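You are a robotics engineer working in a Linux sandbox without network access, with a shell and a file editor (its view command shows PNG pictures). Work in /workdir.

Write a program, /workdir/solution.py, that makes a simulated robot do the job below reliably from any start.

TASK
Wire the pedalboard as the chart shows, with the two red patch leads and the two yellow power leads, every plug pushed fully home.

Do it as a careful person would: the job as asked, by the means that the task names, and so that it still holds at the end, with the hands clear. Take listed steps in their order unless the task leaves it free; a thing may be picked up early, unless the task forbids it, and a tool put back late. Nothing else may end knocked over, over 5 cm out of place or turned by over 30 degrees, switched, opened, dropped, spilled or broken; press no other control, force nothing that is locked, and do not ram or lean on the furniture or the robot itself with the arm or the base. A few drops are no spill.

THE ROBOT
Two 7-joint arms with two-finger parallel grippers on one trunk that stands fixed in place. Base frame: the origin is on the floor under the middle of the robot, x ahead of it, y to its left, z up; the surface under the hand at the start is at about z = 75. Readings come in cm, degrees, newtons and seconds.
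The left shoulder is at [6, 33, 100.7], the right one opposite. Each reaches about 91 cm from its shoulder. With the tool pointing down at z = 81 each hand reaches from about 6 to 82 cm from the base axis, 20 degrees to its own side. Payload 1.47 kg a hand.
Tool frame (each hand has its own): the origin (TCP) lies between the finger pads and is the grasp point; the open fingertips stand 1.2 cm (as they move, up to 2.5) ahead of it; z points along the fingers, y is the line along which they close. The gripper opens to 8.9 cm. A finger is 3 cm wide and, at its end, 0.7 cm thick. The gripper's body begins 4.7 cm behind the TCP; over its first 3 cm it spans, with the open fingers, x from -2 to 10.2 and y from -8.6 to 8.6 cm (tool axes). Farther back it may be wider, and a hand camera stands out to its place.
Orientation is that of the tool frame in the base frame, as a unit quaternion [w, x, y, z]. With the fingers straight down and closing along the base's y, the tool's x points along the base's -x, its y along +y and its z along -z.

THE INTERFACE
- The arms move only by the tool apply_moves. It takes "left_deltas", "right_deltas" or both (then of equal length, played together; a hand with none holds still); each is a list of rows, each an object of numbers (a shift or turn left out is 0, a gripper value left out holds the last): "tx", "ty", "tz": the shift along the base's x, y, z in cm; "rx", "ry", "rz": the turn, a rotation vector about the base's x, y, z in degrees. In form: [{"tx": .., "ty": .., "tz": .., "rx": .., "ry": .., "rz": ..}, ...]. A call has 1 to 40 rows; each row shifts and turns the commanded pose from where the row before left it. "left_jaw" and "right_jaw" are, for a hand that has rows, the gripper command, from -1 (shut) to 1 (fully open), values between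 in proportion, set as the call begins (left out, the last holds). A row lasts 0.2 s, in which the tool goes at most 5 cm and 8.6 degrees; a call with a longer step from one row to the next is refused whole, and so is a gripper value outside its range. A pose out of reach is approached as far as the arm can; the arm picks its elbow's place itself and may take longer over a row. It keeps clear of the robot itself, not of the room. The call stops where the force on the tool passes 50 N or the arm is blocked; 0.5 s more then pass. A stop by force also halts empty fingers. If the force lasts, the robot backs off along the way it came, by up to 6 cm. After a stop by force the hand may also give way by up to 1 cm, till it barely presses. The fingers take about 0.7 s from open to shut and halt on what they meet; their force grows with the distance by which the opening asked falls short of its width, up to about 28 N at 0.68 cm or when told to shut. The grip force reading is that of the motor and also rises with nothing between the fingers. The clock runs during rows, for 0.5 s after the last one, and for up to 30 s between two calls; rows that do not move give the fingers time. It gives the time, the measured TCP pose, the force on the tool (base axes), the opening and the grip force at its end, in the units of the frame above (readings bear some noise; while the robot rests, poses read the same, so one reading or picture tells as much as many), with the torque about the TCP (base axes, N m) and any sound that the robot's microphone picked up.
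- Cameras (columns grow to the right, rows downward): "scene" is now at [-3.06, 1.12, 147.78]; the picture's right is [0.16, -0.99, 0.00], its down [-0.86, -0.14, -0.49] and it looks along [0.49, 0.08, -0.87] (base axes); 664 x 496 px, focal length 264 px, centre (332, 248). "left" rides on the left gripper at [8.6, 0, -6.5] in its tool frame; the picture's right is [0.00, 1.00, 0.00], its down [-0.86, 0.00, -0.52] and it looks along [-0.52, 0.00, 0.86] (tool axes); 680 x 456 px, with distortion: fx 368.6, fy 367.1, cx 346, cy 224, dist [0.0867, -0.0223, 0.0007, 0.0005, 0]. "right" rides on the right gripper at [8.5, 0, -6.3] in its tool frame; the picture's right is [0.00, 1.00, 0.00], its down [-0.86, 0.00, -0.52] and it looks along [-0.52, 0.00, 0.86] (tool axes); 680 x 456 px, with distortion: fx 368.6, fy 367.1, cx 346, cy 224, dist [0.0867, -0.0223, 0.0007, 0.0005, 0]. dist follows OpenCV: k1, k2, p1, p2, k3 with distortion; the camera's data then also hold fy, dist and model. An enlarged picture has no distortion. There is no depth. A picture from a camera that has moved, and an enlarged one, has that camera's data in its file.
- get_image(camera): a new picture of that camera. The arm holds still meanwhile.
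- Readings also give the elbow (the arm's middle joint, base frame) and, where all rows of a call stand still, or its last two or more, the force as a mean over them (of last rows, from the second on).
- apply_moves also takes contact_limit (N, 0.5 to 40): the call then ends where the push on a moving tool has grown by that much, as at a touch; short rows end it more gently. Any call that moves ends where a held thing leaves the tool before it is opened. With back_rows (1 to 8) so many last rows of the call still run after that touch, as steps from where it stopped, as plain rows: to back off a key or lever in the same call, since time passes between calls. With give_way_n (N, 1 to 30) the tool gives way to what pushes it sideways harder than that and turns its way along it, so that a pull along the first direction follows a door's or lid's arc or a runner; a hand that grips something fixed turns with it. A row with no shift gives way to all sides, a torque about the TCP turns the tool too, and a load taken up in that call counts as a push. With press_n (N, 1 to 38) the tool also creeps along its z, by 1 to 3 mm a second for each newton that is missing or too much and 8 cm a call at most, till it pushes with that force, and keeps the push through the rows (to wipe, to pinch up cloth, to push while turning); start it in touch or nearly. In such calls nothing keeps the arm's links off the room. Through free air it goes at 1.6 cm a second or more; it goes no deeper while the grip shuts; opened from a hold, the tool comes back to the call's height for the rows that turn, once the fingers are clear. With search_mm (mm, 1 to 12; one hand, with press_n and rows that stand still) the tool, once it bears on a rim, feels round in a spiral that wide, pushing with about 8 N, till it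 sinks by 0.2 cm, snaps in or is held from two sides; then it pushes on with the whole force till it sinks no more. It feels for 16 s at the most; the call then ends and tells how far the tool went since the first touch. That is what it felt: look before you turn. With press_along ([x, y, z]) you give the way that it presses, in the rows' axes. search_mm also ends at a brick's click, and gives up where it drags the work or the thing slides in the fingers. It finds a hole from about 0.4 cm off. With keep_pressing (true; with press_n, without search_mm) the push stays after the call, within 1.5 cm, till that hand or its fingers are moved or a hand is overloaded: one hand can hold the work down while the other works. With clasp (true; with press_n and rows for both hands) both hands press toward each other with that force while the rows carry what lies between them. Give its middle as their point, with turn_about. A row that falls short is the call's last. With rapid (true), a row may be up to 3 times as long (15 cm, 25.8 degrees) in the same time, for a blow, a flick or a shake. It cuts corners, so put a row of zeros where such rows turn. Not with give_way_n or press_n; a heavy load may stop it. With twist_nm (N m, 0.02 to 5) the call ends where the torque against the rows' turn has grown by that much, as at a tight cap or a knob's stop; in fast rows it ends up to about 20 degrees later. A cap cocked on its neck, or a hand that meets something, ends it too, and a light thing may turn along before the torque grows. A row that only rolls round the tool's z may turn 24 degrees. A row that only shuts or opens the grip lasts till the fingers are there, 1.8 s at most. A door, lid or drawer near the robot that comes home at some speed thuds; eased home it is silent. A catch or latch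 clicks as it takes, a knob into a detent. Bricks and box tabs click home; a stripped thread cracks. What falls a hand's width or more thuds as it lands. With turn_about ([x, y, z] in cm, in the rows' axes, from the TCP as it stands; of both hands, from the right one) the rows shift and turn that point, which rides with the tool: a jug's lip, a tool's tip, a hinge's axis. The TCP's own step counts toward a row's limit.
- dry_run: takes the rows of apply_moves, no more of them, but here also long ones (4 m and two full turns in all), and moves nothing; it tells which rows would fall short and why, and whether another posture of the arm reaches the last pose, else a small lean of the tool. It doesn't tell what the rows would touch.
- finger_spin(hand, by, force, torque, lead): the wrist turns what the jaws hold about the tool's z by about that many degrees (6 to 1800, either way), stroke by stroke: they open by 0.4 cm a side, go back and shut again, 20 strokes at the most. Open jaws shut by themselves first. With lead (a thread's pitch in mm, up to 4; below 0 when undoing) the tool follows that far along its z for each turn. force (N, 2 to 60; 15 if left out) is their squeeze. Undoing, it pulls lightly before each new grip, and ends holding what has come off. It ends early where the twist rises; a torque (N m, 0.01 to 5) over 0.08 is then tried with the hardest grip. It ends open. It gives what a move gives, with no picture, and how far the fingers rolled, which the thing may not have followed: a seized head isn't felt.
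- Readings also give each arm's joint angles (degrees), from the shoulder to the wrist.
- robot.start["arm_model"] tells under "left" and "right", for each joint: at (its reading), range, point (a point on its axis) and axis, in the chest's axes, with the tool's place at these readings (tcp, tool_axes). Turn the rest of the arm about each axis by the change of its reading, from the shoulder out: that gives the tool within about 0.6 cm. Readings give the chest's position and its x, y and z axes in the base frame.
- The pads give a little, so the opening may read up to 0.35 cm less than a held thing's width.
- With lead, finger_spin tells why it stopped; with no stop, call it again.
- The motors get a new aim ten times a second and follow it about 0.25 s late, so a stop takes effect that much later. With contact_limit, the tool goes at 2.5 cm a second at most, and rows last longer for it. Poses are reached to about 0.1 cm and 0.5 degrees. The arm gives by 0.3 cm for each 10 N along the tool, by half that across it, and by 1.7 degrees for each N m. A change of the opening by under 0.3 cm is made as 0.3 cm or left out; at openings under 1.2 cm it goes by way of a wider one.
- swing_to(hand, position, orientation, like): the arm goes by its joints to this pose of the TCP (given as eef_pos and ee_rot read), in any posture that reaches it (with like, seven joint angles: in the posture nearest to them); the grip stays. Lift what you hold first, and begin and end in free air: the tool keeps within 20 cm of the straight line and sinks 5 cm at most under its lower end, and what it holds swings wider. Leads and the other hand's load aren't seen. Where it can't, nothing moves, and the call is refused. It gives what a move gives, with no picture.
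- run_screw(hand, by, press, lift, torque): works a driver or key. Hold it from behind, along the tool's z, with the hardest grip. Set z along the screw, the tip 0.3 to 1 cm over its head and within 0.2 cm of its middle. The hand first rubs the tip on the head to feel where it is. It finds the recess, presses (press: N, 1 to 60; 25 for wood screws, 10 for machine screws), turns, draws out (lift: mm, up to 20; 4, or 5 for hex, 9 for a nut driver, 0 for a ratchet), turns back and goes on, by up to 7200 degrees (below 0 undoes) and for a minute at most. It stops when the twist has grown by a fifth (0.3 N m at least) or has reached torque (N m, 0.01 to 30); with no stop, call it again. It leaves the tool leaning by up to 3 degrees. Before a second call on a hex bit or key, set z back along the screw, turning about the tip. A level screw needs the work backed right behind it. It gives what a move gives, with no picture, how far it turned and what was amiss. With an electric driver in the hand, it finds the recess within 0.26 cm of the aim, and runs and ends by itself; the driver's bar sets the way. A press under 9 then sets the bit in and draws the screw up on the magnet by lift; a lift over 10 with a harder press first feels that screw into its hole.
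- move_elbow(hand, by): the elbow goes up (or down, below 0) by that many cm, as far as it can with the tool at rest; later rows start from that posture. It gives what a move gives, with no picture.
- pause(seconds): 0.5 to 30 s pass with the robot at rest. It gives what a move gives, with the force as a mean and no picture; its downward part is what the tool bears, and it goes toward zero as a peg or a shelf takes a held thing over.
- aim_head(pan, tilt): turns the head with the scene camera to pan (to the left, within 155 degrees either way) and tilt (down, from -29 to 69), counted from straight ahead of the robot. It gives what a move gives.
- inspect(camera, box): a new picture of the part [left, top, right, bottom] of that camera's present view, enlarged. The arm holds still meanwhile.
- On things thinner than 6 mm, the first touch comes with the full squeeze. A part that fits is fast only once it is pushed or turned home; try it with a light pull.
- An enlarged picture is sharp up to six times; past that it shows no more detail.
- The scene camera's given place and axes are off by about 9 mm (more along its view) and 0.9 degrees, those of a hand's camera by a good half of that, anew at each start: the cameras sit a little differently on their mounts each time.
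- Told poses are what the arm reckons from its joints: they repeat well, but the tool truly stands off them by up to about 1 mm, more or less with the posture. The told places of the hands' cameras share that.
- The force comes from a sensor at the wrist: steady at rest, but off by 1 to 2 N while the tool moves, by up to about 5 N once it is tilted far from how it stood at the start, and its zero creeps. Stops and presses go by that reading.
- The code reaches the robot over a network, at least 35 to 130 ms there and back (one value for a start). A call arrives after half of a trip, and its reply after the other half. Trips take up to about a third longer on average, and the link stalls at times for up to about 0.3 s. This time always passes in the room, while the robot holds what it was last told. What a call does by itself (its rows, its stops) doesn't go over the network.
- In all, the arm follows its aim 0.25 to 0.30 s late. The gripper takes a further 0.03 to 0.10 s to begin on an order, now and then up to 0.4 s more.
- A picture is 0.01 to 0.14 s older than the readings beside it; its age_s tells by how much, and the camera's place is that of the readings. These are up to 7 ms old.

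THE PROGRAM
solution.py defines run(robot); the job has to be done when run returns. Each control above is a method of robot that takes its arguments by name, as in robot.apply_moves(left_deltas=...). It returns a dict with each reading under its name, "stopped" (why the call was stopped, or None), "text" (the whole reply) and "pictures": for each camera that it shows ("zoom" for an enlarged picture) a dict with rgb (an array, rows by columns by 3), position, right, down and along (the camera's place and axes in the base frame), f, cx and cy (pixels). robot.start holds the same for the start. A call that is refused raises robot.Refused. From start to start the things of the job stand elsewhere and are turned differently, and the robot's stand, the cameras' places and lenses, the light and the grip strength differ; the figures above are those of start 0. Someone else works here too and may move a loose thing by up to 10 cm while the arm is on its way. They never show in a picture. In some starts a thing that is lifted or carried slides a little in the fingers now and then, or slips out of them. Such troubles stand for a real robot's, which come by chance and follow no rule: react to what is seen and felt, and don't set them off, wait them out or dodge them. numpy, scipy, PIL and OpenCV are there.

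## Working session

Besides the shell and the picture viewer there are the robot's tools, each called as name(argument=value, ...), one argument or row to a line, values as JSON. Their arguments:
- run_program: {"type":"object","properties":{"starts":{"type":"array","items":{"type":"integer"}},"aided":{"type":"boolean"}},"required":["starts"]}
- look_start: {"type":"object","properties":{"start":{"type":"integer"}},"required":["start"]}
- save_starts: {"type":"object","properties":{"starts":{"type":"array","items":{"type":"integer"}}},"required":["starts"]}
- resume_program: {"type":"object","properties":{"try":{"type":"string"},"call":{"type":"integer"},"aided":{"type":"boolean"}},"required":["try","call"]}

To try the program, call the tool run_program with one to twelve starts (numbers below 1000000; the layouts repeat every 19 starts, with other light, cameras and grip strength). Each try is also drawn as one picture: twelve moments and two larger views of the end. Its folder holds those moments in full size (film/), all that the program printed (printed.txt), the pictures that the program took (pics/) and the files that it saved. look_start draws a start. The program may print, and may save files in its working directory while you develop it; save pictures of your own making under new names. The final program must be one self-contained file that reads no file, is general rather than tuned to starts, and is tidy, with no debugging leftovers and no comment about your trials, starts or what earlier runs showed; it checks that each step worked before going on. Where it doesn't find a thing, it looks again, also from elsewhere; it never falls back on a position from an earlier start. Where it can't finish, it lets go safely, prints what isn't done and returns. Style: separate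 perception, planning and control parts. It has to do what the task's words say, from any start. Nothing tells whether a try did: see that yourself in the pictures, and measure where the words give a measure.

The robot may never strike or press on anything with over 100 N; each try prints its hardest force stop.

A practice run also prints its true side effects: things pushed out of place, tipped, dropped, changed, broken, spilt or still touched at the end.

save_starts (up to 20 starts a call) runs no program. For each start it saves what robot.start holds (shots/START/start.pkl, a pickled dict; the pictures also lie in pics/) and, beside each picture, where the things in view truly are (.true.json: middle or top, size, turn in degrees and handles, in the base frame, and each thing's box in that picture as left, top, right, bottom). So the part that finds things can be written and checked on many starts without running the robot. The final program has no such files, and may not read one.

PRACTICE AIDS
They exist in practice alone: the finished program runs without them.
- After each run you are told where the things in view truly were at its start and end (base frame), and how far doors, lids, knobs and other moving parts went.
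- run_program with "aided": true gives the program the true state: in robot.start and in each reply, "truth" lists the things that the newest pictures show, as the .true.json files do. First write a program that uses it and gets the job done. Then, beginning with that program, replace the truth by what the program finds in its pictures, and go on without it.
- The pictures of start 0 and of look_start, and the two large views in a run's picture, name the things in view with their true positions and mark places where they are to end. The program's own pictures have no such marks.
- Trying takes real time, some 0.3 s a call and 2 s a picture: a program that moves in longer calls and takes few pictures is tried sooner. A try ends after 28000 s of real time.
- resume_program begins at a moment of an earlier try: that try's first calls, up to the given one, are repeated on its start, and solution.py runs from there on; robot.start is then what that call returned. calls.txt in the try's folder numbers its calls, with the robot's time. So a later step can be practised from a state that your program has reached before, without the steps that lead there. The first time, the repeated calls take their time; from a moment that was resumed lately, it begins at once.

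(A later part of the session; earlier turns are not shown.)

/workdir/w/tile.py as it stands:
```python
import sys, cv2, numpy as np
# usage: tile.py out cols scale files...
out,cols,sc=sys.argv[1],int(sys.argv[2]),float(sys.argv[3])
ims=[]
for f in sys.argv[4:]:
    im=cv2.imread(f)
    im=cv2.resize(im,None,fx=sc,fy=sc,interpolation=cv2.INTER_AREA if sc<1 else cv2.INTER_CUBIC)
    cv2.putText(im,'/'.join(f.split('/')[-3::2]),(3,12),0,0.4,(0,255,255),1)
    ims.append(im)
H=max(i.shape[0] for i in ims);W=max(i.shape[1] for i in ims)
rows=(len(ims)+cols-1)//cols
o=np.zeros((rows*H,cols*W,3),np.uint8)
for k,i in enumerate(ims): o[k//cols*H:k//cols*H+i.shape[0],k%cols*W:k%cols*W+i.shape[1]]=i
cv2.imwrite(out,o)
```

run_program(
  starts=[2,21,40,59,78,97,116,135,154,173,1009,1085],
  aided=true,
)

```text
start 2: the program ran to its end; ended at 151 s after 66 calls; force stops 0; side effects: pedal power a is still touched; picture: runs/052_start2/film.png
truly, at the start (base frame, cm): red patch lead middle [41.2, 9.7, 75.4]; jack plug middle [42.3, 0.1, 75.7], turned 169.0 degrees; jack plug middle [36.4, 1.3, 75.7], turned 169.0 degrees; red patch lead middle [42.3, -23.0, 75.4]; jack plug middle [36.8, -15.0, 75.7], turned 16.0 degrees; jack plug middle [42.6, -13.4, 75.7], turned 16.0 degrees; yellow power lead middle [27.5, 1.1, 75.2]; power plug middle [28.6, -10.3, 75.5], turned 177.0 degrees; power plug middle [22.6, -10.0, 75.5], turned 177.0 degrees; yellow power lead middle [26.9, -12.3, 75.3]; power plug middle [23.4, -0.8, 75.5], turned -2.0 degrees; power plug middle [29.4, -1.0, 75.5], turned -2.0 degrees; pedalboard middle [53.7, -2.6, 79.7], turned -89.0 degrees
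truly, at the end (base frame, cm): red patch lead middle [41.2, 9.6, 75.4]; jack plug middle [42.3, 0.1, 75.7], turned 169.0 degrees; jack plug middle [36.4, 1.2, 75.7], turned 169.0 degrees; red patch lead middle [42.3, -23.0, 75.4]; jack plug middle [36.8, -15.0, 75.7], turned 16.0 degrees; jack plug middle [42.6, -13.4, 75.7], turned 16.0 degrees; yellow power lead middle [29.4, -4.6, 112.6]; power plug middle [28.6, -10.0, 127.6], turned 179.0 degrees; power plug middle [28.0, -4.7, 92.1], turned 16.0 degrees; yellow power lead middle [30.4, -11.8, 75.3]; power plug middle [33.3, -0.4, 75.5], turned -29.0 degrees; power plug middle [36.6, -2.2, 75.5], turned -25.0 degrees

start 21: the program ran to its end; ended at 158 s after 70 calls; force stops 0; side effects: pedal power a is still touched; picture: runs/052_start21/film.png
truly, at the start (base frame, cm): red patch lead middle [41.2, 9.7, 75.4]; jack plug middle [42.3, 0.1, 75.7], turned 169.0 degrees; jack plug middle [36.4, 1.3, 75.7], turned 169.0 degrees; red patch lead middle [42.3, -23.0, 75.4]; jack plug middle [36.8, -15.0, 75.7], turned 16.0 degrees; jack plug middle [42.6, -13.4, 75.7], turned 16.0 degrees; yellow power lead middle [27.5, 1.1, 75.2]; power plug middle [28.6, -10.3, 75.5], turned 177.0 degrees; power plug middle [22.6, -10.0, 75.5], turned 177.0 degrees; yellow power lead middle [26.9, -12.3, 75.3]; power plug middle [23.4, -0.8, 75.5], turned -2.0 degrees; power plug middle [29.4, -1.0, 75.5], turned -2.0 degrees; pedalboard middle [53.7, -2.6, 79.7], turned -89.0 degrees
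truly, at the end (base frame, cm): red patch lead middle [41.1, 9.7, 75.4]; jack plug middle [42.3, 0.1, 75.7], turned 169.0 degrees; jack plug middle [36.6, 1.3, 75.7], turned 171.0 degrees; red patch lead middle [42.3, -23.0, 75.4]; jack plug middle [36.8, -15.0, 75.7], turned 16.0 degrees; jack plug middle [42.6, -13.4, 75.7], turned 16.0 degrees; yellow power lead middle [29.6, -4.6, 113.0]; power plug middle [28.6, -10.1, 127.7], turned -179.0 degrees; power plug middle [28.4, -4.4, 92.4], turned -2.0 degrees; yellow power lead middle [29.5, -12.4, 75.3]; power plug middle [25.9, -1.0, 75.5], turned -7.0 degrees; power plug middle [34.7, -1.2, 75.5], turned -14.0 degrees

start 40: the program ran to its end; ended at 153 s after 64 calls; force stops 0; side effects: pedal power a is still touched; picture: runs/052_start40/film.png
truly, at the start (base frame, cm): red patch lead middle [41.2, 9.7, 75.4]; jack plug middle [42.3, 0.1, 75.7], turned 169.0 degrees; jack plug middle [36.4, 1.3, 75.7], turned 169.0 degrees; red patch lead middle [42.3, -23.0, 75.4]; jack plug middle [36.8, -15.0, 75.7], turned 16.0 degrees; jack plug middle [42.6, -13.4, 75.7], turned 16.0 degrees; yellow power lead middle [27.5, 1.1, 75.2]; power plug middle [28.6, -10.3, 75.5], turned 177.0 degrees; power plug middle [22.6, -10.0, 75.5], turned 177.0 degrees; yellow power lead middle [26.9, -12.3, 75.3]; power plug middle [23.4, -0.8, 75.5], turned -2.0 degrees; power plug middle [29.4, -1.0, 75.5], turned -2.0 degrees; pedalboard middle [53.7, -2.6, 79.7], turned -89.0 degrees; purple key switch middle [40.7, -47.8, 76.5], turned -180.0 degrees; orange key switch middle [49.1, -47.8, 76.5], turned -90.0 degrees; wiring chart middle [75.8, 2.8, 88.3], turned -98.0 degrees
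truly, at the end (base frame, cm): red patch lead middle [41.2, 9.7, 75.4]; jack plug middle [42.3, 0.1, 75.7], turned 169.0 degrees; jack plug middle [36.4, 1.3, 75.7], turned 169.0 degrees; red patch lead middle [42.3, -23.0, 75.4]; jack plug middle [36.8, -15.0, 75.7], turned 16.0 degrees; jack plug middle [42.6, -13.4, 75.7], turned 16.0 degrees; yellow power lead middle [29.5, -4.6, 113.0]; power plug middle [28.5, -10.1, 127.6], turned 180.0 degrees; power plug middle [28.1, -4.5, 92.4], turned 9.0 degrees; yellow power lead middle [29.0, -12.4, 75.3]; power plug middle [29.8, -1.6, 75.5], turned -28.0 degrees; power plug middle [34.4, -1.5, 75.5], turned -18.0 degrees

start 59: the program ran to its end; ended at 147 s after 64 calls; force stops 0; side effects: pedal power a is still touched; picture: runs/052_start59/film.png
truly, at the start (base frame, cm): red patch lead middle [41.2, 9.7, 75.4]; jack plug middle [42.3, 0.1, 75.7], turned 169.0 degrees; jack plug middle [36.4, 1.3, 75.7], turned 169.0 degrees; red patch lead middle [42.3, -23.0, 75.4]; jack plug middle [36.8, -15.0, 75.7], turned 16.0 degrees; jack plug middle [42.6, -13.4, 75.7], turned 16.0 degrees; yellow power lead middle [27.5, 1.1, 75.2]; power plug middle [28.6, -10.3, 75.5], turned 177.0 degrees; power plug middle [22.6, -10.0, 75.5], turned 177.0 degrees; yellow power lead middle [26.9, -12.3, 75.3]; power plug middle [23.4, -0.8, 75.5], turned -2.0 degrees; power plug middle [29.4, -1.0, 75.5], turned -2.0 degrees; pedalboard middle [53.7, -2.6, 79.7], turned -89.0 degrees; purple key switch middle [40.7, -47.8, 76.5], turned -180.0 degrees; orange key switch middle [49.1, -47.8, 76.5], turned -90.0 degrees; switch rack middle [44.9, -50.0, 75.5], turned -90.0 degrees
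truly, at the end (base frame, cm): red patch lead middle [41.2, 9.7, 75.4]; jack plug middle [42.3, 0.1, 75.7], turned 169.0 degrees; jack plug middle [36.6, 1.2, 75.7], turned 170.0 degrees; red patch lead middle [42.3, -23.0, 75.4]; jack plug middle [36.8, -15.0, 75.7], turned 16.0 degrees; jack plug middle [42.6, -13.4, 75.7], turned 16.0 degrees; yellow power lead middle [29.5, -4.8, 113.0]; power plug middle [28.6, -10.2, 127.5], turned -178.0 degrees; power plug middle [28.4, -4.4, 92.3], turned -3.0 degrees; yellow power lead middle [26.5, -13.0, 75.3]; power plug middle [22.1, -2.3, 75.5], turned 4.0 degrees; power plug middle [25.2, -1.7, 75.5], turned 14.0 degrees

start 78: the program ran to its end; ended at 151 s after 67 calls; force stops 0; side effects: pedal power a is still touched; picture: runs/052_start78/film.png
truly, at the start (base frame, cm): red patch lead middle [41.2, 9.7, 75.4]; jack plug middle [42.3, 0.1, 75.7], turned 169.0 degrees; jack plug middle [36.4, 1.3, 75.7], turned 169.0 degrees; red patch lead middle [42.3, -23.0, 75.4]; jack plug middle [36.8, -15.0, 75.7], turned 16.0 degrees; jack plug middle [42.6, -13.4, 75.7], turned 16.0 degrees; yellow power lead middle [27.5, 1.1, 75.2]; power plug middle [28.6, -10.3, 75.5], turned 177.0 degrees; power plug middle [22.6, -10.0, 75.5], turned 177.0 degrees; yellow power lead middle [26.9, -12.3, 75.3]; power plug middle [23.4, -0.8, 75.5], turned -2.0 degrees; power plug middle [29.4, -1.0, 75.5], turned -2.0 degrees; pedalboard middle [53.7, -2.6, 79.7], turned -89.0 degrees; purple key switch middle [40.7, -47.8, 76.5], turned -180.0 degrees; orange key switch middle [49.1, -47.8, 76.5], turned -90.0 degrees; switch rack middle [44.9, -50.0, 75.5], turned -90.0 degrees
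truly, at the end (base frame, cm): red patch lead middle [41.1, 9.7, 75.4]; jack plug middle [42.3, 0.1, 75.7], turned 169.0 degrees; jack plug middle [36.5, 1.3, 75.7], turned 170.0 degrees; red patch lead middle [42.3, -23.0, 75.4]; jack plug middle [36.8, -15.0, 75.7], turned 16.0 degrees; jack plug middle [42.6, -13.4, 75.7], turned 16.0 degrees; yellow power lead middle [29.4, -4.7, 113.0]; power plug middle [28.6, -10.1, 127.6], turned -179.0 degrees; power plug middle [28.2, -4.4, 92.3], turned 0.0 degrees; yellow power lead middle [26.4, -13.6, 75.3]; power plug middle [22.1, -3.4, 75.5], turned 3.0 degrees; power plug middle [24.0, -2.2, 75.5], turned 17.0 degrees

start 97: the program ran to its end; ended at 156 s after 68 calls; force stops 0; side effects: pedal power a is still touched; picture: runs/052_start97/film.png
truly, at the start (base frame, cm): red patch lead middle [41.2, 9.7, 75.4]; jack plug middle [42.3, 0.1, 75.7], turned 169.0 degrees; jack plug middle [36.4, 1.3, 75.7], turned 169.0 degrees; red patch lead middle [42.3, -23.0, 75.4]; jack plug middle [36.8, -15.0, 75.7], turned 16.0 degrees; jack plug middle [42.6, -13.4, 75.7], turned 16.0 degrees; yellow power lead middle [27.5, 1.1, 75.2]; power plug middle [28.6, -10.3, 75.5], turned 177.0 degrees; power plug middle [22.6, -10.0, 75.5], turned 177.0 degrees; yellow power lead middle [26.9, -12.3, 75.3]; power plug middle [23.4, -0.8, 75.5], turned -2.0 degrees; power plug middle [29.4, -1.0, 75.5], turned -2.0 degrees; pedalboard middle [53.7, -2.6, 79.7], turned -89.0 degrees; purple key switch middle [40.7, -47.8, 76.5], turned -180.0 degrees; orange key switch middle [49.1, -47.8, 76.5], turned -90.0 degrees; switch rack middle [44.9, -50.0, 75.5], turned -90.0 degrees
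truly, at the end (base frame, cm): red patch lead middle [41.2, 9.7, 75.4]; jack plug middle [42.3, 0.1, 75.7], turned 169.0 degrees; jack plug middle [36.3, 1.2, 75.7], turned 168.0 degrees; red patch lead middle [42.3, -23.0, 75.4]; jack plug middle [36.8, -15.0, 75.7], turned 16.0 degrees; jack plug middle [42.6, -13.4, 75.7], turned 16.0 degrees; yellow power lead middle [29.8, -4.8, 112.5]; power plug middle [28.7, -10.2, 127.6], turned 174.0 degrees; power plug middle [28.4, -5.0, 92.0], turned 16.0 degrees; yellow power lead middle [32.3, -12.1, 75.3]; power plug middle [34.0, -0.4, 75.5], turned -24.0 degrees; power plug middle [39.7, -3.0, 75.5], turned -35.0 degrees

start 116: the program ran to its end; ended at 155 s after 69 calls; force stops 0; side effects: pedal power a is still touched; picture: runs/052_start116/film.png
truly, at the start (base frame, cm): red patch lead middle [41.2, 9.7, 75.4]; jack plug middle [42.3, 0.1, 75.7], turned 169.0 degrees; jack plug middle [36.4, 1.3, 75.7], turned 169.0 degrees; red patch lead middle [42.3, -23.0, 75.4]; jack plug middle [36.8, -15.0, 75.7], turned 16.0 degrees; jack plug middle [42.6, -13.4, 75.7], turned 16.0 degrees; yellow power lead middle [27.5, 1.1, 75.2]; power plug middle [28.6, -10.3, 75.5], turned 177.0 degrees; power plug middle [22.6, -10.0, 75.5], turned 177.0 degrees; yellow power lead middle [26.9, -12.3, 75.3]; power plug middle [23.4, -0.8, 75.5], turned -2.0 degrees; power plug middle [29.4, -1.0, 75.5], turned -2.0 degrees; pedalboard middle [53.7, -2.7, 79.7], turned -89.0 degrees; wiring chart middle [75.8, 2.8, 88.3], turned -98.0 degrees
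truly, at the end (base frame, cm): red patch lead middle [41.2, 9.7, 75.4]; jack plug middle [42.3, 0.1, 75.7], turned 169.0 degrees; jack plug middle [36.6, 1.2, 75.7], turned 170.0 degrees; red patch lead middle [42.3, -23.0, 75.4]; jack plug middle [36.8, -15.0, 75.7], turned 16.0 degrees; jack plug middle [42.6, -13.4, 75.7], turned 16.0 degrees; yellow power lead middle [29.6, -4.8, 113.0]; power plug middle [28.6, -10.2, 127.5], turned -180.0 degrees; power plug middle [28.4, -4.5, 92.3], turned -3.0 degrees; yellow power lead middle [26.3, -13.9, 75.3]; power plug middle [22.4, -2.9, 75.5], turned 4.0 degrees; power plug middle [24.4, -2.9, 75.5], turned 18.0 degrees

start 135: the program ran to its end; ended at 149 s after 65 calls; force stops 0; side effects: pedal power a is still touched; picture: runs/052_start135/film.png
truly, at the start (base frame, cm): red patch lead middle [41.2, 9.7, 75.4]; jack plug middle [42.3, 0.1, 75.7], turned 169.0 degrees; jack plug middle [36.4, 1.3, 75.7], turned 169.0 degrees; red patch lead middle [42.3, -23.0, 75.4]; jack plug middle [36.8, -15.0, 75.7], turned 16.0 degrees; jack plug middle [42.6, -13.4, 75.7], turned 16.0 degrees; yellow power lead middle [27.5, 1.1, 75.2]; power plug middle [28.6, -10.3, 75.5], turned 177.0 degrees; power plug middle [22.6, -10.0, 75.5], turned 177.0 degrees; yellow power lead middle [26.9, -12.3, 75.3]; power plug middle [23.4, -0.8, 75.5], turned -2.0 degrees; power plug middle [29.4, -1.0, 75.5], turned -2.0 degrees; pedalboard middle [53.7, -2.6, 79.7], turned -89.0 degrees; purple key switch middle [40.7, -47.8, 76.5], turned -180.0 degrees; orange key switch middle [49.1, -47.8, 76.5], turned -90.0 degrees; switch rack middle [44.9, -50.0, 75.5], turned -90.0 degrees
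truly, at the end (base frame, cm): red patch lead middle [41.2, 9.7, 75.4]; jack plug middle [42.3, 0.1, 75.7], turned 169.0 degrees; jack plug middle [36.5, 1.3, 75.7], turned 170.0 degrees; red patch lead middle [42.3, -23.0, 75.4]; jack plug middle [36.8, -15.0, 75.7], turned 16.0 degrees; jack plug middle [42.6, -13.4, 75.7], turned 16.0 degrees; yellow power lead middle [29.5, -4.8, 113.1]; power plug middle [28.6, -10.3, 127.6], turned -175.0 degrees; power plug middle [28.3, -4.4, 92.4], turned -5.0 degrees; yellow power lead middle [30.1, -12.1, 75.3]; power plug middle [29.4, -0.4, 75.5], turned -13.0 degrees; power plug middle [32.8, -1.1, 75.5], turned -6.0 degrees

start 154: the program ran to its end; ended at 151 s after 66 calls; force stops 0; side effects: pedal power a is still touched; picture: runs/052_start154/film.png
truly, at the start (base frame, cm): red patch lead middle [41.2, 9.7, 75.4]; jack plug middle [42.3, 0.1, 75.7], turned 169.0 degrees; jack plug middle [36.4, 1.3, 75.7], turned 169.0 degrees; red patch lead middle [42.3, -23.0, 75.4]; jack plug middle [36.8, -15.0, 75.7], turned 16.0 degrees; jack plug middle [42.6, -13.4, 75.7], turned 16.0 degrees; yellow power lead middle [27.5, 1.1, 75.2]; power plug middle [28.6, -10.3, 75.5], turned 177.0 degrees; power plug middle [22.6, -10.0, 75.5], turned 177.0 degrees; yellow power lead middle [26.9, -12.3, 75.3]; power plug middle [23.4, -0.8, 75.5], turned -2.0 degrees; power plug middle [29.4, -1.0, 75.5], turned -2.0 degrees; pedalboard middle [53.7, -2.6, 79.7], turned -89.0 degrees; purple key switch middle [40.7, -47.8, 76.5], turned -180.0 degrees; orange key switch middle [49.1, -47.8, 76.5], turned -90.0 degrees; switch rack middle [44.9, -50.0, 75.5], turned -90.0 degrees
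truly, at the end (base frame, cm): red patch lead middle [41.3, 9.5, 75.4]; jack plug middle [42.8, -0.3, 75.7], turned 172.0 degrees; jack plug middle [36.4, 1.3, 75.7], turned 169.0 degrees; red patch lead middle [42.3, -23.0, 75.4]; jack plug middle [36.8, -15.0, 75.7], turned 16.0 degrees; jack plug middle [42.6, -13.4, 75.7], turned 16.0 degrees; yellow power lead middle [30.0, -5.0, 112.8]; power plug middle [28.6, -10.4, 127.4], turned 176.0 degrees; power plug middle [28.9, -4.6, 92.2], turned -5.0 degrees; yellow power lead middle [34.8, -14.4, 75.5]; power plug middle [26.4, -3.7, 75.5], turned 23.0 degrees; power plug middle [41.1, -3.3, 75.5], turned -13.0 degrees

start 173: the program ran to its end; ended at 148 s after 67 calls; force stops 0; side effects: pedal power a is still touched; picture: runs/052_start173/film.png
truly, at the start (base frame, cm): red patch lead middle [41.2, 9.7, 75.4]; jack plug middle [42.3, 0.1, 75.7], turned 169.0 degrees; jack plug middle [36.4, 1.3, 75.7], turned 169.0 degrees; red patch lead middle [42.3, -23.0, 75.4]; jack plug middle [36.8, -15.0, 75.7], turned 16.0 degrees; jack plug middle [42.6, -13.4, 75.7], turned 16.0 degrees; yellow power lead middle [27.5, 1.1, 75.2]; power plug middle [28.6, -10.3, 75.5], turned 177.0 degrees; power plug middle [22.6, -10.0, 75.5], turned 177.0 degrees; yellow power lead middle [26.9, -12.3, 75.3]; power plug middle [23.4, -0.8, 75.5], turned -2.0 degrees; power plug middle [29.4, -1.0, 75.5], turned -2.0 degrees; pedalboard middle [53.7, -2.6, 79.7], turned -89.0 degrees
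truly, at the end (base frame, cm): red patch lead middle [41.2, 9.7, 75.4]; jack plug middle [42.3, 0.1, 75.7], turned 169.0 degrees; jack plug middle [36.5, 1.3, 75.7], turned 170.0 degrees; red patch lead middle [42.3, -23.0, 75.4]; jack plug middle [36.8, -15.0, 75.7], turned 16.0 degrees; jack plug middle [42.6, -13.4, 75.7], turned 16.0 degrees; yellow power lead middle [29.6, -4.9, 112.7]; power plug middle [28.6, -10.3, 127.5], turned -176.0 degrees; power plug middle [28.4, -4.6, 92.1], turned -3.0 degrees; yellow power lead middle [30.5, -12.6, 75.3]; power plug middle [27.0, -1.3, 75.5], turned -4.0 degrees; power plug middle [34.7, -1.0, 75.5], turned -11.0 degrees

start 1009: the program ran to its end; ended at 150 s after 68 calls; force stops 0; side effects: pedal power a is still touched; picture: runs/052_start1009/film.png
truly, at the start (base frame, cm): red patch lead middle [41.2, 9.7, 75.4]; jack plug middle [42.3, 0.1, 75.7], turned 169.0 degrees; jack plug middle [36.4, 1.3, 75.7], turned 169.0 degrees; red patch lead middle [42.3, -23.0, 75.4]; jack plug middle [36.8, -15.0, 75.7], turned 16.0 degrees; jack plug middle [42.6, -13.4, 75.7], turned 16.0 degrees; yellow power lead middle [27.5, 1.1, 75.2]; power plug middle [28.6, -10.3, 75.5], turned 177.0 degrees; power plug middle [22.6, -10.0, 75.5], turned 177.0 degrees; yellow power lead middle [26.9, -12.3, 75.3]; power plug middle [23.4, -0.8, 75.5], turned -2.0 degrees; power plug middle [29.4, -1.0, 75.5], turned -2.0 degrees; pedalboard middle [53.7, -2.6, 79.7], turned -89.0 degrees; purple key switch middle [40.7, -47.8, 76.5], turned -180.0 degrees; orange key switch middle [49.1, -47.8, 76.5], turned -90.0 degrees; switch rack middle [44.9, -50.0, 75.5], turned -90.0 degrees
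truly, at the end (base frame, cm): red patch lead middle [41.2, 9.7, 75.4]; jack plug middle [42.3, 0.1, 75.7], turned 169.0 degrees; jack plug middle [35.8, 1.4, 75.7], turned 164.0 degrees; red patch lead middle [42.3, -23.0, 75.4]; jack plug middle [36.8, -15.0, 75.7], turned 16.0 degrees; jack plug middle [42.6, -13.4, 75.7], turned 16.0 degrees; yellow power lead middle [29.5, -4.5, 112.7]; power plug middle [28.6, -10.1, 127.6], turned 177.0 degrees; power plug middle [28.1, -4.5, 92.1], turned 13.0 degrees; yellow power lead middle [29.8, -12.3, 75.3]; power plug middle [28.6, -0.7, 75.5], turned -22.0 degrees; power plug middle [36.1, -1.7, 75.5], turned -21.0 degrees

start 1085: the program ran to its end; ended at 152 s after 67 calls; force stops 0; side effects: pedal power a is still touched; picture: runs/052_start1085/film.png
truly, at the start (base frame, cm): red patch lead middle [41.2, 9.7, 75.4]; jack plug middle [42.3, 0.1, 75.7], turned 169.0 degrees; jack plug middle [36.4, 1.3, 75.7], turned 169.0 degrees; red patch lead middle [42.3, -23.0, 75.4]; jack plug middle [36.8, -15.0, 75.7], turned 16.0 degrees; jack plug middle [42.6, -13.4, 75.7], turned 16.0 degrees; yellow power lead middle [27.5, 1.1, 75.2]; power plug middle [28.6, -10.3, 75.5], turned 177.0 degrees; power plug middle [22.6, -10.0, 75.5], turned 177.0 degrees; yellow power lead middle [26.9, -12.3, 75.3]; power plug middle [23.4, -0.8, 75.5], turned -2.0 degrees; power plug middle [29.4, -1.0, 75.5], turned -2.0 degrees; pedalboard middle [53.7, -2.6, 79.7], turned -89.0 degrees; wiring chart middle [75.8, 2.8, 88.3], turned -98.0 degrees; purple key switch middle [40.7, -47.8, 76.5], turned -180.0 degrees; orange key switch middle [49.1, -47.8, 76.5], turned -90.0 degrees
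truly, at the end (base frame, cm): red patch lead middle [41.2, 9.7, 75.4]; jack plug middle [42.3, 0.1, 75.7], turned 169.0 degrees; jack plug middle [36.6, 1.2, 75.7], turned 170.0 degrees; red patch lead middle [42.3, -23.0, 75.4]; jack plug middle [36.8, -15.0, 75.7], turned 16.0 degrees; jack plug middle [42.6, -13.4, 75.7], turned 16.0 degrees; yellow power lead middle [29.6, -4.7, 112.9]; power plug middle [28.5, -10.1, 127.5], turned -179.0 degrees; power plug middle [28.4, -4.3, 92.2], turned -4.0 degrees
```

```bash
cd /workdir; for d in runs/052_*; do echo $d $(grep -e VARIANT -e ^STEP -e thud -e '  z ' $d/log.txt | cut -c1-60 | tr '\n' ' '); done; python3 w/tile.py w/t.png 4 0.6 runs/052_*/c_hung.jpg
```

```text
runs/052_start1009 VARIANT 6.0 STEP y (19.1,-6.1,-94) right -93/2.1 AHEAD6.0 -> chorus DC+s z 0.14000000000000057 [ 0.1 -0.1 -0.2]
runs/052_start1085 VARIANT 3.5 STEP y (19.0,-6.1,-95) right -94/2.1 AHEAD6.0 -> chorus DC+s z 0.09000000000000341 [ 0.3 -0.2 0.3] [65] ['heard: thud, thud']
runs/052_start116 VARIANT 3.5 STEP y (19.1,-6.1,-96) right -95/2.1 AHEAD6.0 -> chorus DC+s z 0.13000000000000966 [0.1 0.1 0.2]
runs/052_start135 VARIANT 3.5 STEP y (19.1,-6.1,-95) right -94/2.1 AHEAD6.0 -> chorus DC+s z 0.06999999999999318 [-0.1 0.1 0.4]
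runs/052_start154 VARIANT 3.5 STEP y (19.0,-6.1,-95) right -94/2.1 AHEAD6.0 -> chorus DC+s z 0.0899999999999892 [0.1 0.2 0.2] [64] ['heard: thud']
runs/052_start173 VARIANT 6.0 STEP y (19.0,-6.1,-96) right -94/2.1 AHEAD6.0 -> chorus DC+s z 0.09999999999999432 [-0.1 -0.3 -0.2]
runs/052_start2 VARIANT 6.0 STEP y (19.1,-6.1,-95) right -94/2.1 AHEAD6.0 -> chorus DC+s z 0.0799999999999983 [-0.5 0.1 -0.5]
runs/052_start21 VARIANT 6.0 STEP y (19.1,-6.1,-96) right -95/2.1 AHEAD6.0 -> chorus DC+s z 0.04000000000000625 [-0.2 0. 0. ]
runs/052_start40 VARIANT 3.5 STEP y (19.0,-6.1,-95) right -94/2.1 AHEAD6.0 -> chorus DC+s z 0.06999999999999318 [-0.2 -0.1 0. ]
runs/052_start59 VARIANT 6.0 STEP y (19.0,-6.1,-95) right -94/2.1 AHEAD6.0 -> chorus DC+s z 0.12000000000000455 [ 0.2 0.2 -0.2]
runs/052_start78 VARIANT 6.0 STEP y (19.0,-6.1,-96) right -95/2.1 AHEAD6.0 -> chorus DC+s z 0.09999999999999432 [-0.1 0. 0.3]
runs/052_start97 VARIANT 6.0 STEP y (19.0,-6.1,-95) right -94/2.1 AHEAD6.0 -> chorus DC+s z 0.10000000000000853 [-0.1 -0.2 0.2]
```

View /workdir/w/t.png

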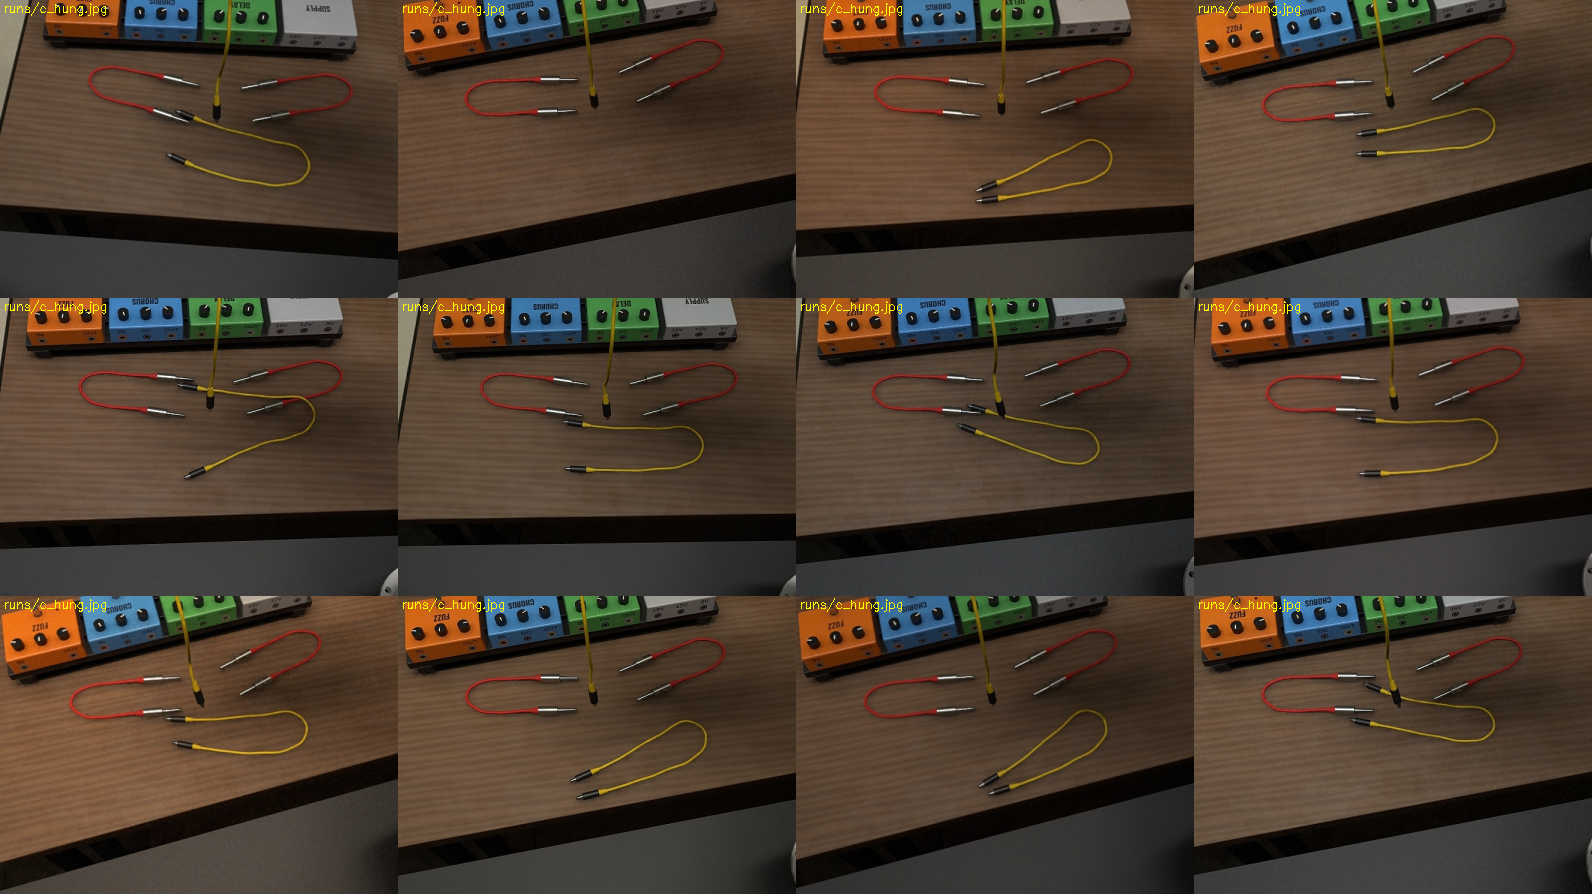

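```bash
cd /workdir; for d in runs/04[5678]_*; do echo $d $(grep -e VARIANT -e ^STEP -e thud -e TROUBLE -e yaws $d/log.txt | grep -v 'TROUBLE [345][0-9] ' | cut -c1-48 | tr '\n' ' '); done
```

```text
runs/045_start116 VARIANT bunch True side -1 angle 30 [62] ['heard: thud, thud, thud, thud']
runs/045_start135 VARIANT bunch False side 1 angle 30 STEP y pinch(9.9,19.2) left -84/1.4 -> TOW (12.8 STEP y pinch(9.8,17.2) left -86/1.4 -> TOW (12.7
runs/045_start154 VARIANT bunch True side -1 angle 30 TROUBLE 74 stopped in row 8 (left hand): the f STEP y pinch(18.1,-4.4) left 29/1.4 -> TOW (14.7 STEP y pinch(19.8,-5.4) left -146/1.4 -> TOW (16
runs/045_start173 VARIANT bunch True side 1 angle 10 [62] ['heard: thud, thud'] [63] ['heard: thud']
runs/045_start2 VARIANT bunch False side -1 angle 30 STEP y (16.3,-16.5,111) right 112/2.4 AHEAD-4.0 STEP y (18.5,-15.6,98) left 99/2.4 AHEAD-8.0 ->
runs/045_start21 VARIANT bunch True side 1 angle 30 TROUBLE 72 stopped in row 14 (left hand): the STEP y (23.2,16.4,-150) left -148/2.4 -> delay D STEP y (23.2,16.4,-150) left 31/2.4 -> delay DC+
runs/045_start40 VARIANT bunch True side -1 angle 30 [67] ['heard: thud, thud, thud'] TROUBLE 73 stopped in row 11 (left hand): the TROUBLE 94 the pedalboard isn't in view
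runs/045_start59 VARIANT bunch True side 1 angle 30 [74] ['heard: thud, thud'] STEP y (11.6,9.6,-97) right -96/2.1 -> delay DC+ STEP y (20.5,24.7,144) right 146/2.4 -> delay DC
runs/045_start78 VARIANT bunch True side -1 angle 30 [61] ['heard: thud, thud, thud, thud']
runs/045_start97 VARIANT bunch False side -1 angle 30 STEP y pinch(12.5,-23.9) right -40/1.4 -> TOW (1 STEP y pinch(18.5,-2.6) left -76/1.4 -> TOW (17.
runs/046_start116 VARIANT u 12 aside 24 STEP r (10.4,-14.5,107) right 108/2.8 -> delay I STEP r (12.1,-15.4,-72) right -71/2.8 -> chorus STEP y (18.2,1.2,88) right 89/2.1 AHEAD6.0 -> de TROUBLE 172 stopped in row 12 (right hand): th
runs/046_start135 VARIANT u 10.5 aside 22 STEP r (10.4,-14.5,106) right 107/2.8 -> delay I STEP r (11.8,-14.4,-66) right -65/2.8 -> chorus STEP y (18.3,1.1,89) right 90/2.1 AHEAD6.0 -> de TROUBLE 169 stopped in row 11 (right hand): th
runs/046_start154 VARIANT u 12 aside 26 STEP r (10.4,-14.5,106) right 108/2.8 -> delay I STEP r (12.2,-15.1,-72) right -70/2.8 -> chorus STEP y (18.2,1.1,88) right 90/2.1 AHEAD6.0 -> de TROUBLE 166 stopped in row 12 (right hand): th [171] ['heard: thud, thud']
runs/046_start173 VARIANT u 12 aside 26 STEP r (10.4,-14.5,106) right 107/2.8 -> delay I STEP r (12.2,-14.9,-72) right -70/2.8 -> chorus STEP y (18.2,1.1,89) right 90/2.1 AHEAD6.0 -> de TROUBLE 169 stopped in row 12 (right hand): th [174] ['heard: thud']
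runs/046_start2 VARIANT u 10.5 aside 22 STEP r (10.4,-14.4,106) right 107/2.8 -> delay I STEP r (11.7,-15.1,-68) right -67/2.8 -> chorus STEP y (18.3,1.1,86) right 88/2.1 AHEAD4.0 -> de TROUBLE 172 stopped in row 11 (right hand): th
runs/046_start21 VARIANT u 12 aside 22 STEP r (10.4,-14.5,106) right 107/2.8 -> delay I STEP r (12.4,-14.9,-71) right -70/2.8 -> chorus STEP y (18.2,1.1,88) right 89/2.1 AHEAD6.0 -> de TROUBLE 169 stopped in row 12 (right hand): th TROUBLE 172 the fingers shut to 0.0 cm
runs/046_start40 VARIANT u 10.5 aside 22 STEP r (10.4,-14.5,106) right 108/2.8 -> delay I STEP r (11.8,-15.1,-67) right -66/2.8 -> chorus STEP y (18.2,1.2,88) right 90/2.1 AHEAD6.0 -> de TROUBLE 173 stopped in row 12 (right hand): th
runs/046_start59 VARIANT u 10.5 aside 22 STEP r (10.4,-14.5,106) right 107/2.8 -> delay I STEP r (11.6,-15.0,-68) right -67/2.8 -> chorus STEP y (18.1,1.1,88) right 90/2.1 AHEAD6.0 -> de TROUBLE 166 stopped in row 13 (right hand): th
runs/046_start78 VARIANT u 12 aside 22 STEP r (10.4,-14.5,106) right 107/2.8 -> delay I TROUBLE 60 stopped in row 2 (right hand): the STEP r (10.5,-14.5,106) right 107/2.8 -> delay I STEP y (18.2,1.1,89) right 90/2.1 AHEAD6.0 -> de TROUBLE 146 stopped in row 11 (right hand): th [151] ['heard: thud']
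runs/046_start97 VARIANT u 10.5 aside 24 STEP r (10.4,-14.5,106) right 107/2.8 -> delay I STEP r (11.7,-14.1,-65) right -64/2.8 -> chorus STEP y (19.0,-6.1,-96) left -95/2.1 AHEAD6.0 -> TROUBLE 171 stopped in row 12 (left hand): the
runs/047_start116 VARIANT L-8 STEP y (19.0,-6.1,-96) right -95/2.1 AHEAD6.0 -> yaws -95.15668832191842 -90.0 True
runs/047_start135 VARIANT R-8 STEP y (18.2,1.1,88) left 90/2.1 AHEAD6.0 -> cho yaws 90.1293969694517 90.0 True
runs/047_start154 VARIANT R-0 STEP y (18.2,1.1,89) left 90/2.1 AHEAD6.0 -> cho yaws 90.83297542494813 90.0 True [64] ['heard: thud, thud']
runs/047_start173 VARIANT R-8 STEP y (18.2,1.1,90) left 91/2.1 AHEAD6.0 -> cho yaws 91.82815899703996 90.0 True
runs/047_start192 VARIANT L-8 STEP y (19.1,-6.1,-95) right -94/2.1 AHEAD6.0 -> yaws -94.37323289599742 -90.0 True TROUBLE 62 stopped in row 1 (right hand): the
runs/047_start2 VARIANT L-8 STEP y (19.1,-6.1,-95) right -94/2.1 AHEAD6.0 -> yaws -94.79592654770494 -90.0 True
runs/047_start21 VARIANT L-0 STEP y (19.1,-6.1,-96) right -95/2.1 AHEAD6.0 -> yaws -95.32149990234936 -90.0 True
runs/047_start211 VARIANT R-8 STEP y (18.2,1.1,89) left 90/2.1 AHEAD6.0 -> cho yaws 90.60266234886842 90.0 True
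runs/047_start40 VARIANT L-8 STEP y (19.0,-6.1,-95) right -94/2.1 AHEAD6.0 -> yaws -94.69874031865722 -90.0 True
runs/047_start59 VARIANT R-8 STEP y (18.1,1.1,88) left 90/2.1 AHEAD6.0 -> cho yaws 90.03565831626253 90.0 True
runs/047_start78 VARIANT R-8 STEP y (18.2,1.1,88) left 90/2.1 AHEAD6.0 -> cho yaws 90.37130594762596 90.0 True [61] ['heard: thud']
runs/047_start97 VARIANT R-8 STEP y (18.2,1.1,88) left 90/2.1 AHEAD6.0 -> cho yaws 90.28166045329459 90.0 True
runs/048_start116 VARIANT L STEP y (19.0,-6.1,-96) right -94/2.1 AHEAD6.0 -> yaws -94.97546831153284 -90.0 -35.0 True TROUBLE 61 stopped in row 13 (right hand): the
runs/048_start135 VARIANT R STEP y (18.2,1.1,88) left 90/2.1 AHEAD6.0 -> cho yaws 90.1468617708747 90.0 -35.0 True [67] ['heard: thud, thud']
runs/048_start154 VARIANT R STEP y (18.2,1.1,89) left 90/2.1 AHEAD6.0 -> cho yaws 90.8042126366256 90.0 -35.0 True TROUBLE 60 stopped in row 12 (left hand): the TROUBLE 62 stopped in row 3 (left hand): the f
runs/048_start173 VARIANT L STEP y (19.1,-6.1,-96) right -94/2.1 AHEAD6.0 -> yaws -94.9863659348205 -90.0 -35.0 True
runs/048_start192 VARIANT L STEP y (19.1,-6.1,-95) right -94/2.1 AHEAD6.0 -> yaws -94.67161518433679 -90.0 -35.0 True TROUBLE 60 stopped in row 12 (right hand): the
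runs/048_start2 VARIANT L STEP y (19.1,-6.0,-95) right -94/2.1 AHEAD6.0 -> yaws -94.54487476621773 -90.0 -35.0 True
runs/048_start21 VARIANT L STEP y (19.1,-6.1,-96) right -95/2.1 AHEAD6.0 -> yaws -95.15063829484885 -90.0 -35.0 True
runs/048_start211 VARIANT L STEP y (19.0,-6.1,-94) right -93/2.1 AHEAD6.0 -> yaws -93.6453768380402 -90.0 -35.0 True
runs/048_start40 VARIANT L STEP y (19.0,-6.1,-96) right -94/2.1 AHEAD6.0 -> yaws -94.7826012672414 -90.0 -35.0 True
runs/048_start59 VARIANT R STEP y (18.1,1.1,88) left 90/2.1 AHEAD6.0 -> cho yaws 90.06340206746648 90.0 -35.0 True TROUBLE 60 stopped in row 3 (left hand): the f
runs/048_start78 VARIANT R STEP y (18.2,1.1,88) left 90/2.1 AHEAD6.0 -> cho yaws 90.129902313159 90.0 -35.0 True TROUBLE 60 stopped in row 15 (left hand): the
runs/048_start97 VARIANT L STEP y (19.0,-6.1,-95) right -94/2.1 AHEAD6.0 -> yaws -94.4354718908938 -90.0 -35.0 True
```

```bash
cd /workdir; ls runs/052_start2/pics | tail -12; python3 - <<'E'
import cv2,glob
ims=[]
for s in (2,59):
    f=sorted(glob.glob(f'runs/052_start{s}/pics/*right.png'))[-1]; print(f)
for s in (2,21,59,116):
    im=cv2.imread(f'runs/052_start{s}/a_took.jpg'); cv2.imwrite(f'w/m{s}.png',im)
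E
grep -n get_image runs/052_start2/calls.txt | tail -3; python3 w/tile.py w/t.png 4 0.6 runs/048_start{173,2,21,211,40,97}/b_lifted.jpg runs/048_start{173,2,21,211,40,97}/c_hung.jpg; python3 w/tile.py w/t.png 6 0.5 runs/048_start{173,2,21,211,40,97}/b_lifted.jpg runs/048_start{173,2,21,211,40,97}/c_hung.jpg
```

```text
060_zoom.json
060_zoom.png
062_zoom.json
062_zoom.png
063_zoom.json
063_zoom.png
068_right.json
068_right.png
079_zoom.json
079_zoom.png
083_zoom.json
083_zoom.png
runs/052_start2/pics/068_right.png
runs/052_start59/pics/068_right.png
29:29 45.6 s get_image
31:31 47.9 s get_image
54:54 106.0 s get_image[ WARN:0@0.014] global loadsave.cpp:275 findDecoder imread_('runs/048_start2/b_lifted.jpg'): can't open/read file: check file path/integrity
Traceback (most recent call last):
  File "/workdir/w/tile.py", line 7, in <module>
    im=cv2.resize(im,None,fx=sc,fy=sc,interpolation=cv2.INTER_AREA if sc<1 else cv2.INTER_CUBIC)
cv2.error: OpenCV(4.12.0) /io/opencv/modules/imgproc/src/resize.cpp:4208: error: (-215:Assertion failed) !ssize.empty() in function 'resize'

[ WARN:0@0.012] global loadsave.cpp:275 findDecoder imread_('runs/048_start2/b_lifted.jpg'): can't open/read file: check file path/integrity
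Traceback (most recent call last):
  File "/workdir/w/tile.py", line 7, in <module>
    im=cv2.resize(im,None,fx=sc,fy=sc,interpolation=cv2.INTER_AREA if sc<1 else cv2.INTER_CUBIC)
cv2.error: OpenCV(4.12.0) /io/opencv/modules/imgproc/src/resize.cpp:4208: error: (-215:Assertion failed) !ssize.empty() in function 'resize'
```

View /workdir/w/t.png

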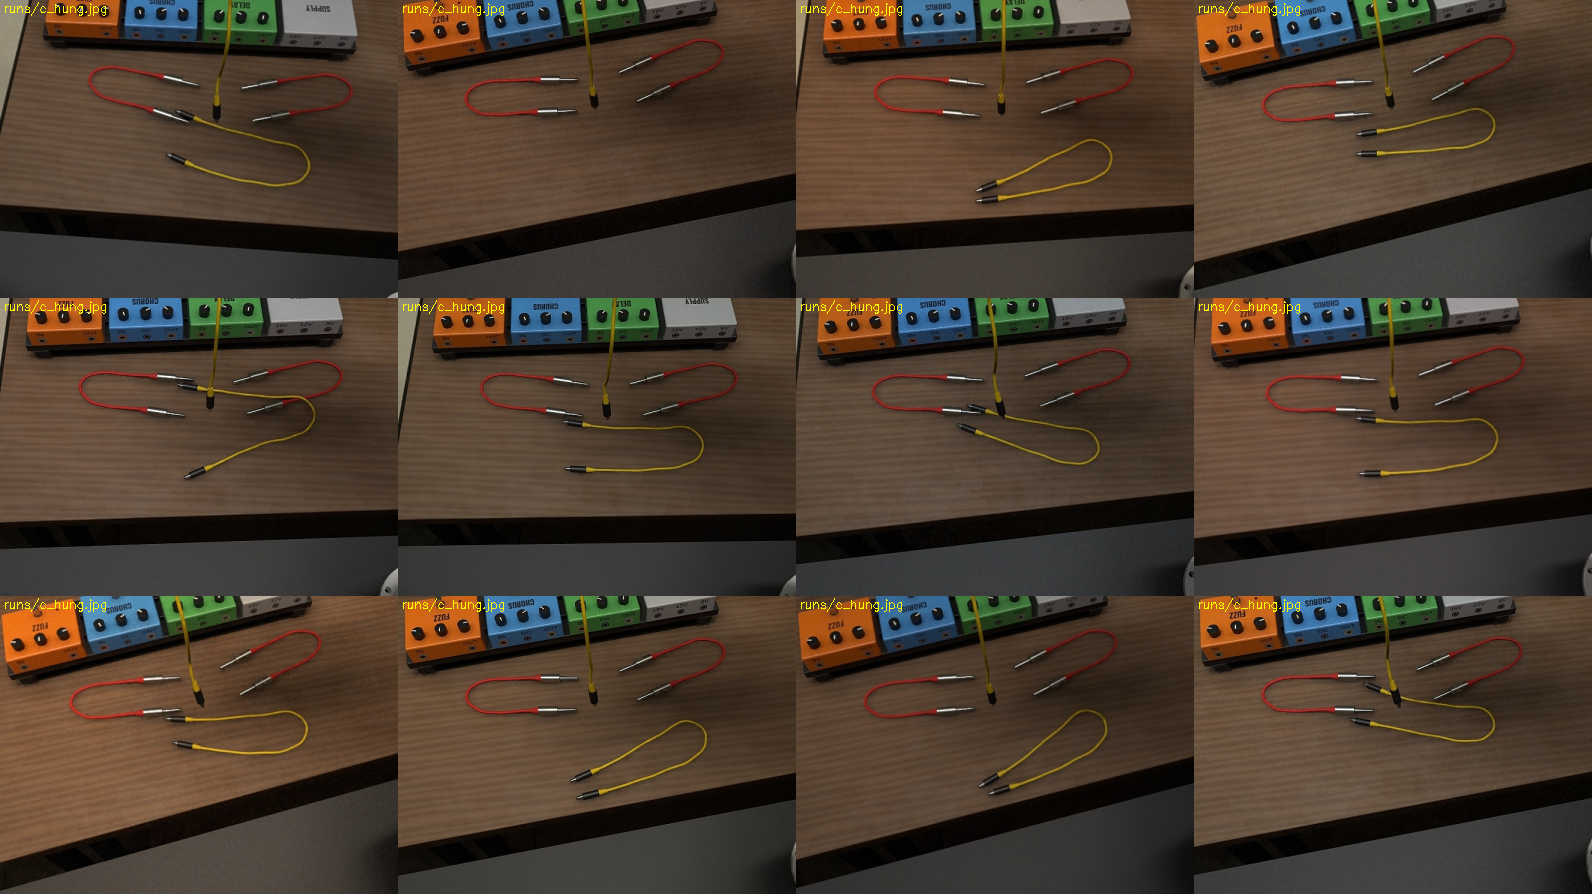

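```bash
cd /workdir; ls runs/048_*/b_lifted.jpg; L=""; M=""; for s in 173 21 211 40 97 192 116; do [ -f runs/048_start$s/b_lifted.jpg ] && L="$L runs/048_start$s/b_lifted.jpg" && M="$M runs/048_start$s/c_hung.jpg"; done; n=$(echo $L | wc -w); python3 w/tile.py w/t.png $n 0.55 $L $M; python3 - <<'E'
import cv2
im=cv2.imread('/workdir/runs/052_start2/pics/068_right.png'); cv2.imwrite('/workdir/w/t2.png',cv2.resize(im,None,fx=1.5,fy=1.5,interpolation=cv2.INTER_CUBIC))
E
```

```text
runs/048_start116/b_lifted.jpg
runs/048_start135/b_lifted.jpg
runs/048_start173/b_lifted.jpg
runs/048_start192/b_lifted.jpg
runs/048_start211/b_lifted.jpg
runs/048_start40/b_lifted.jpg
runs/048_start97/b_lifted.jpg
```

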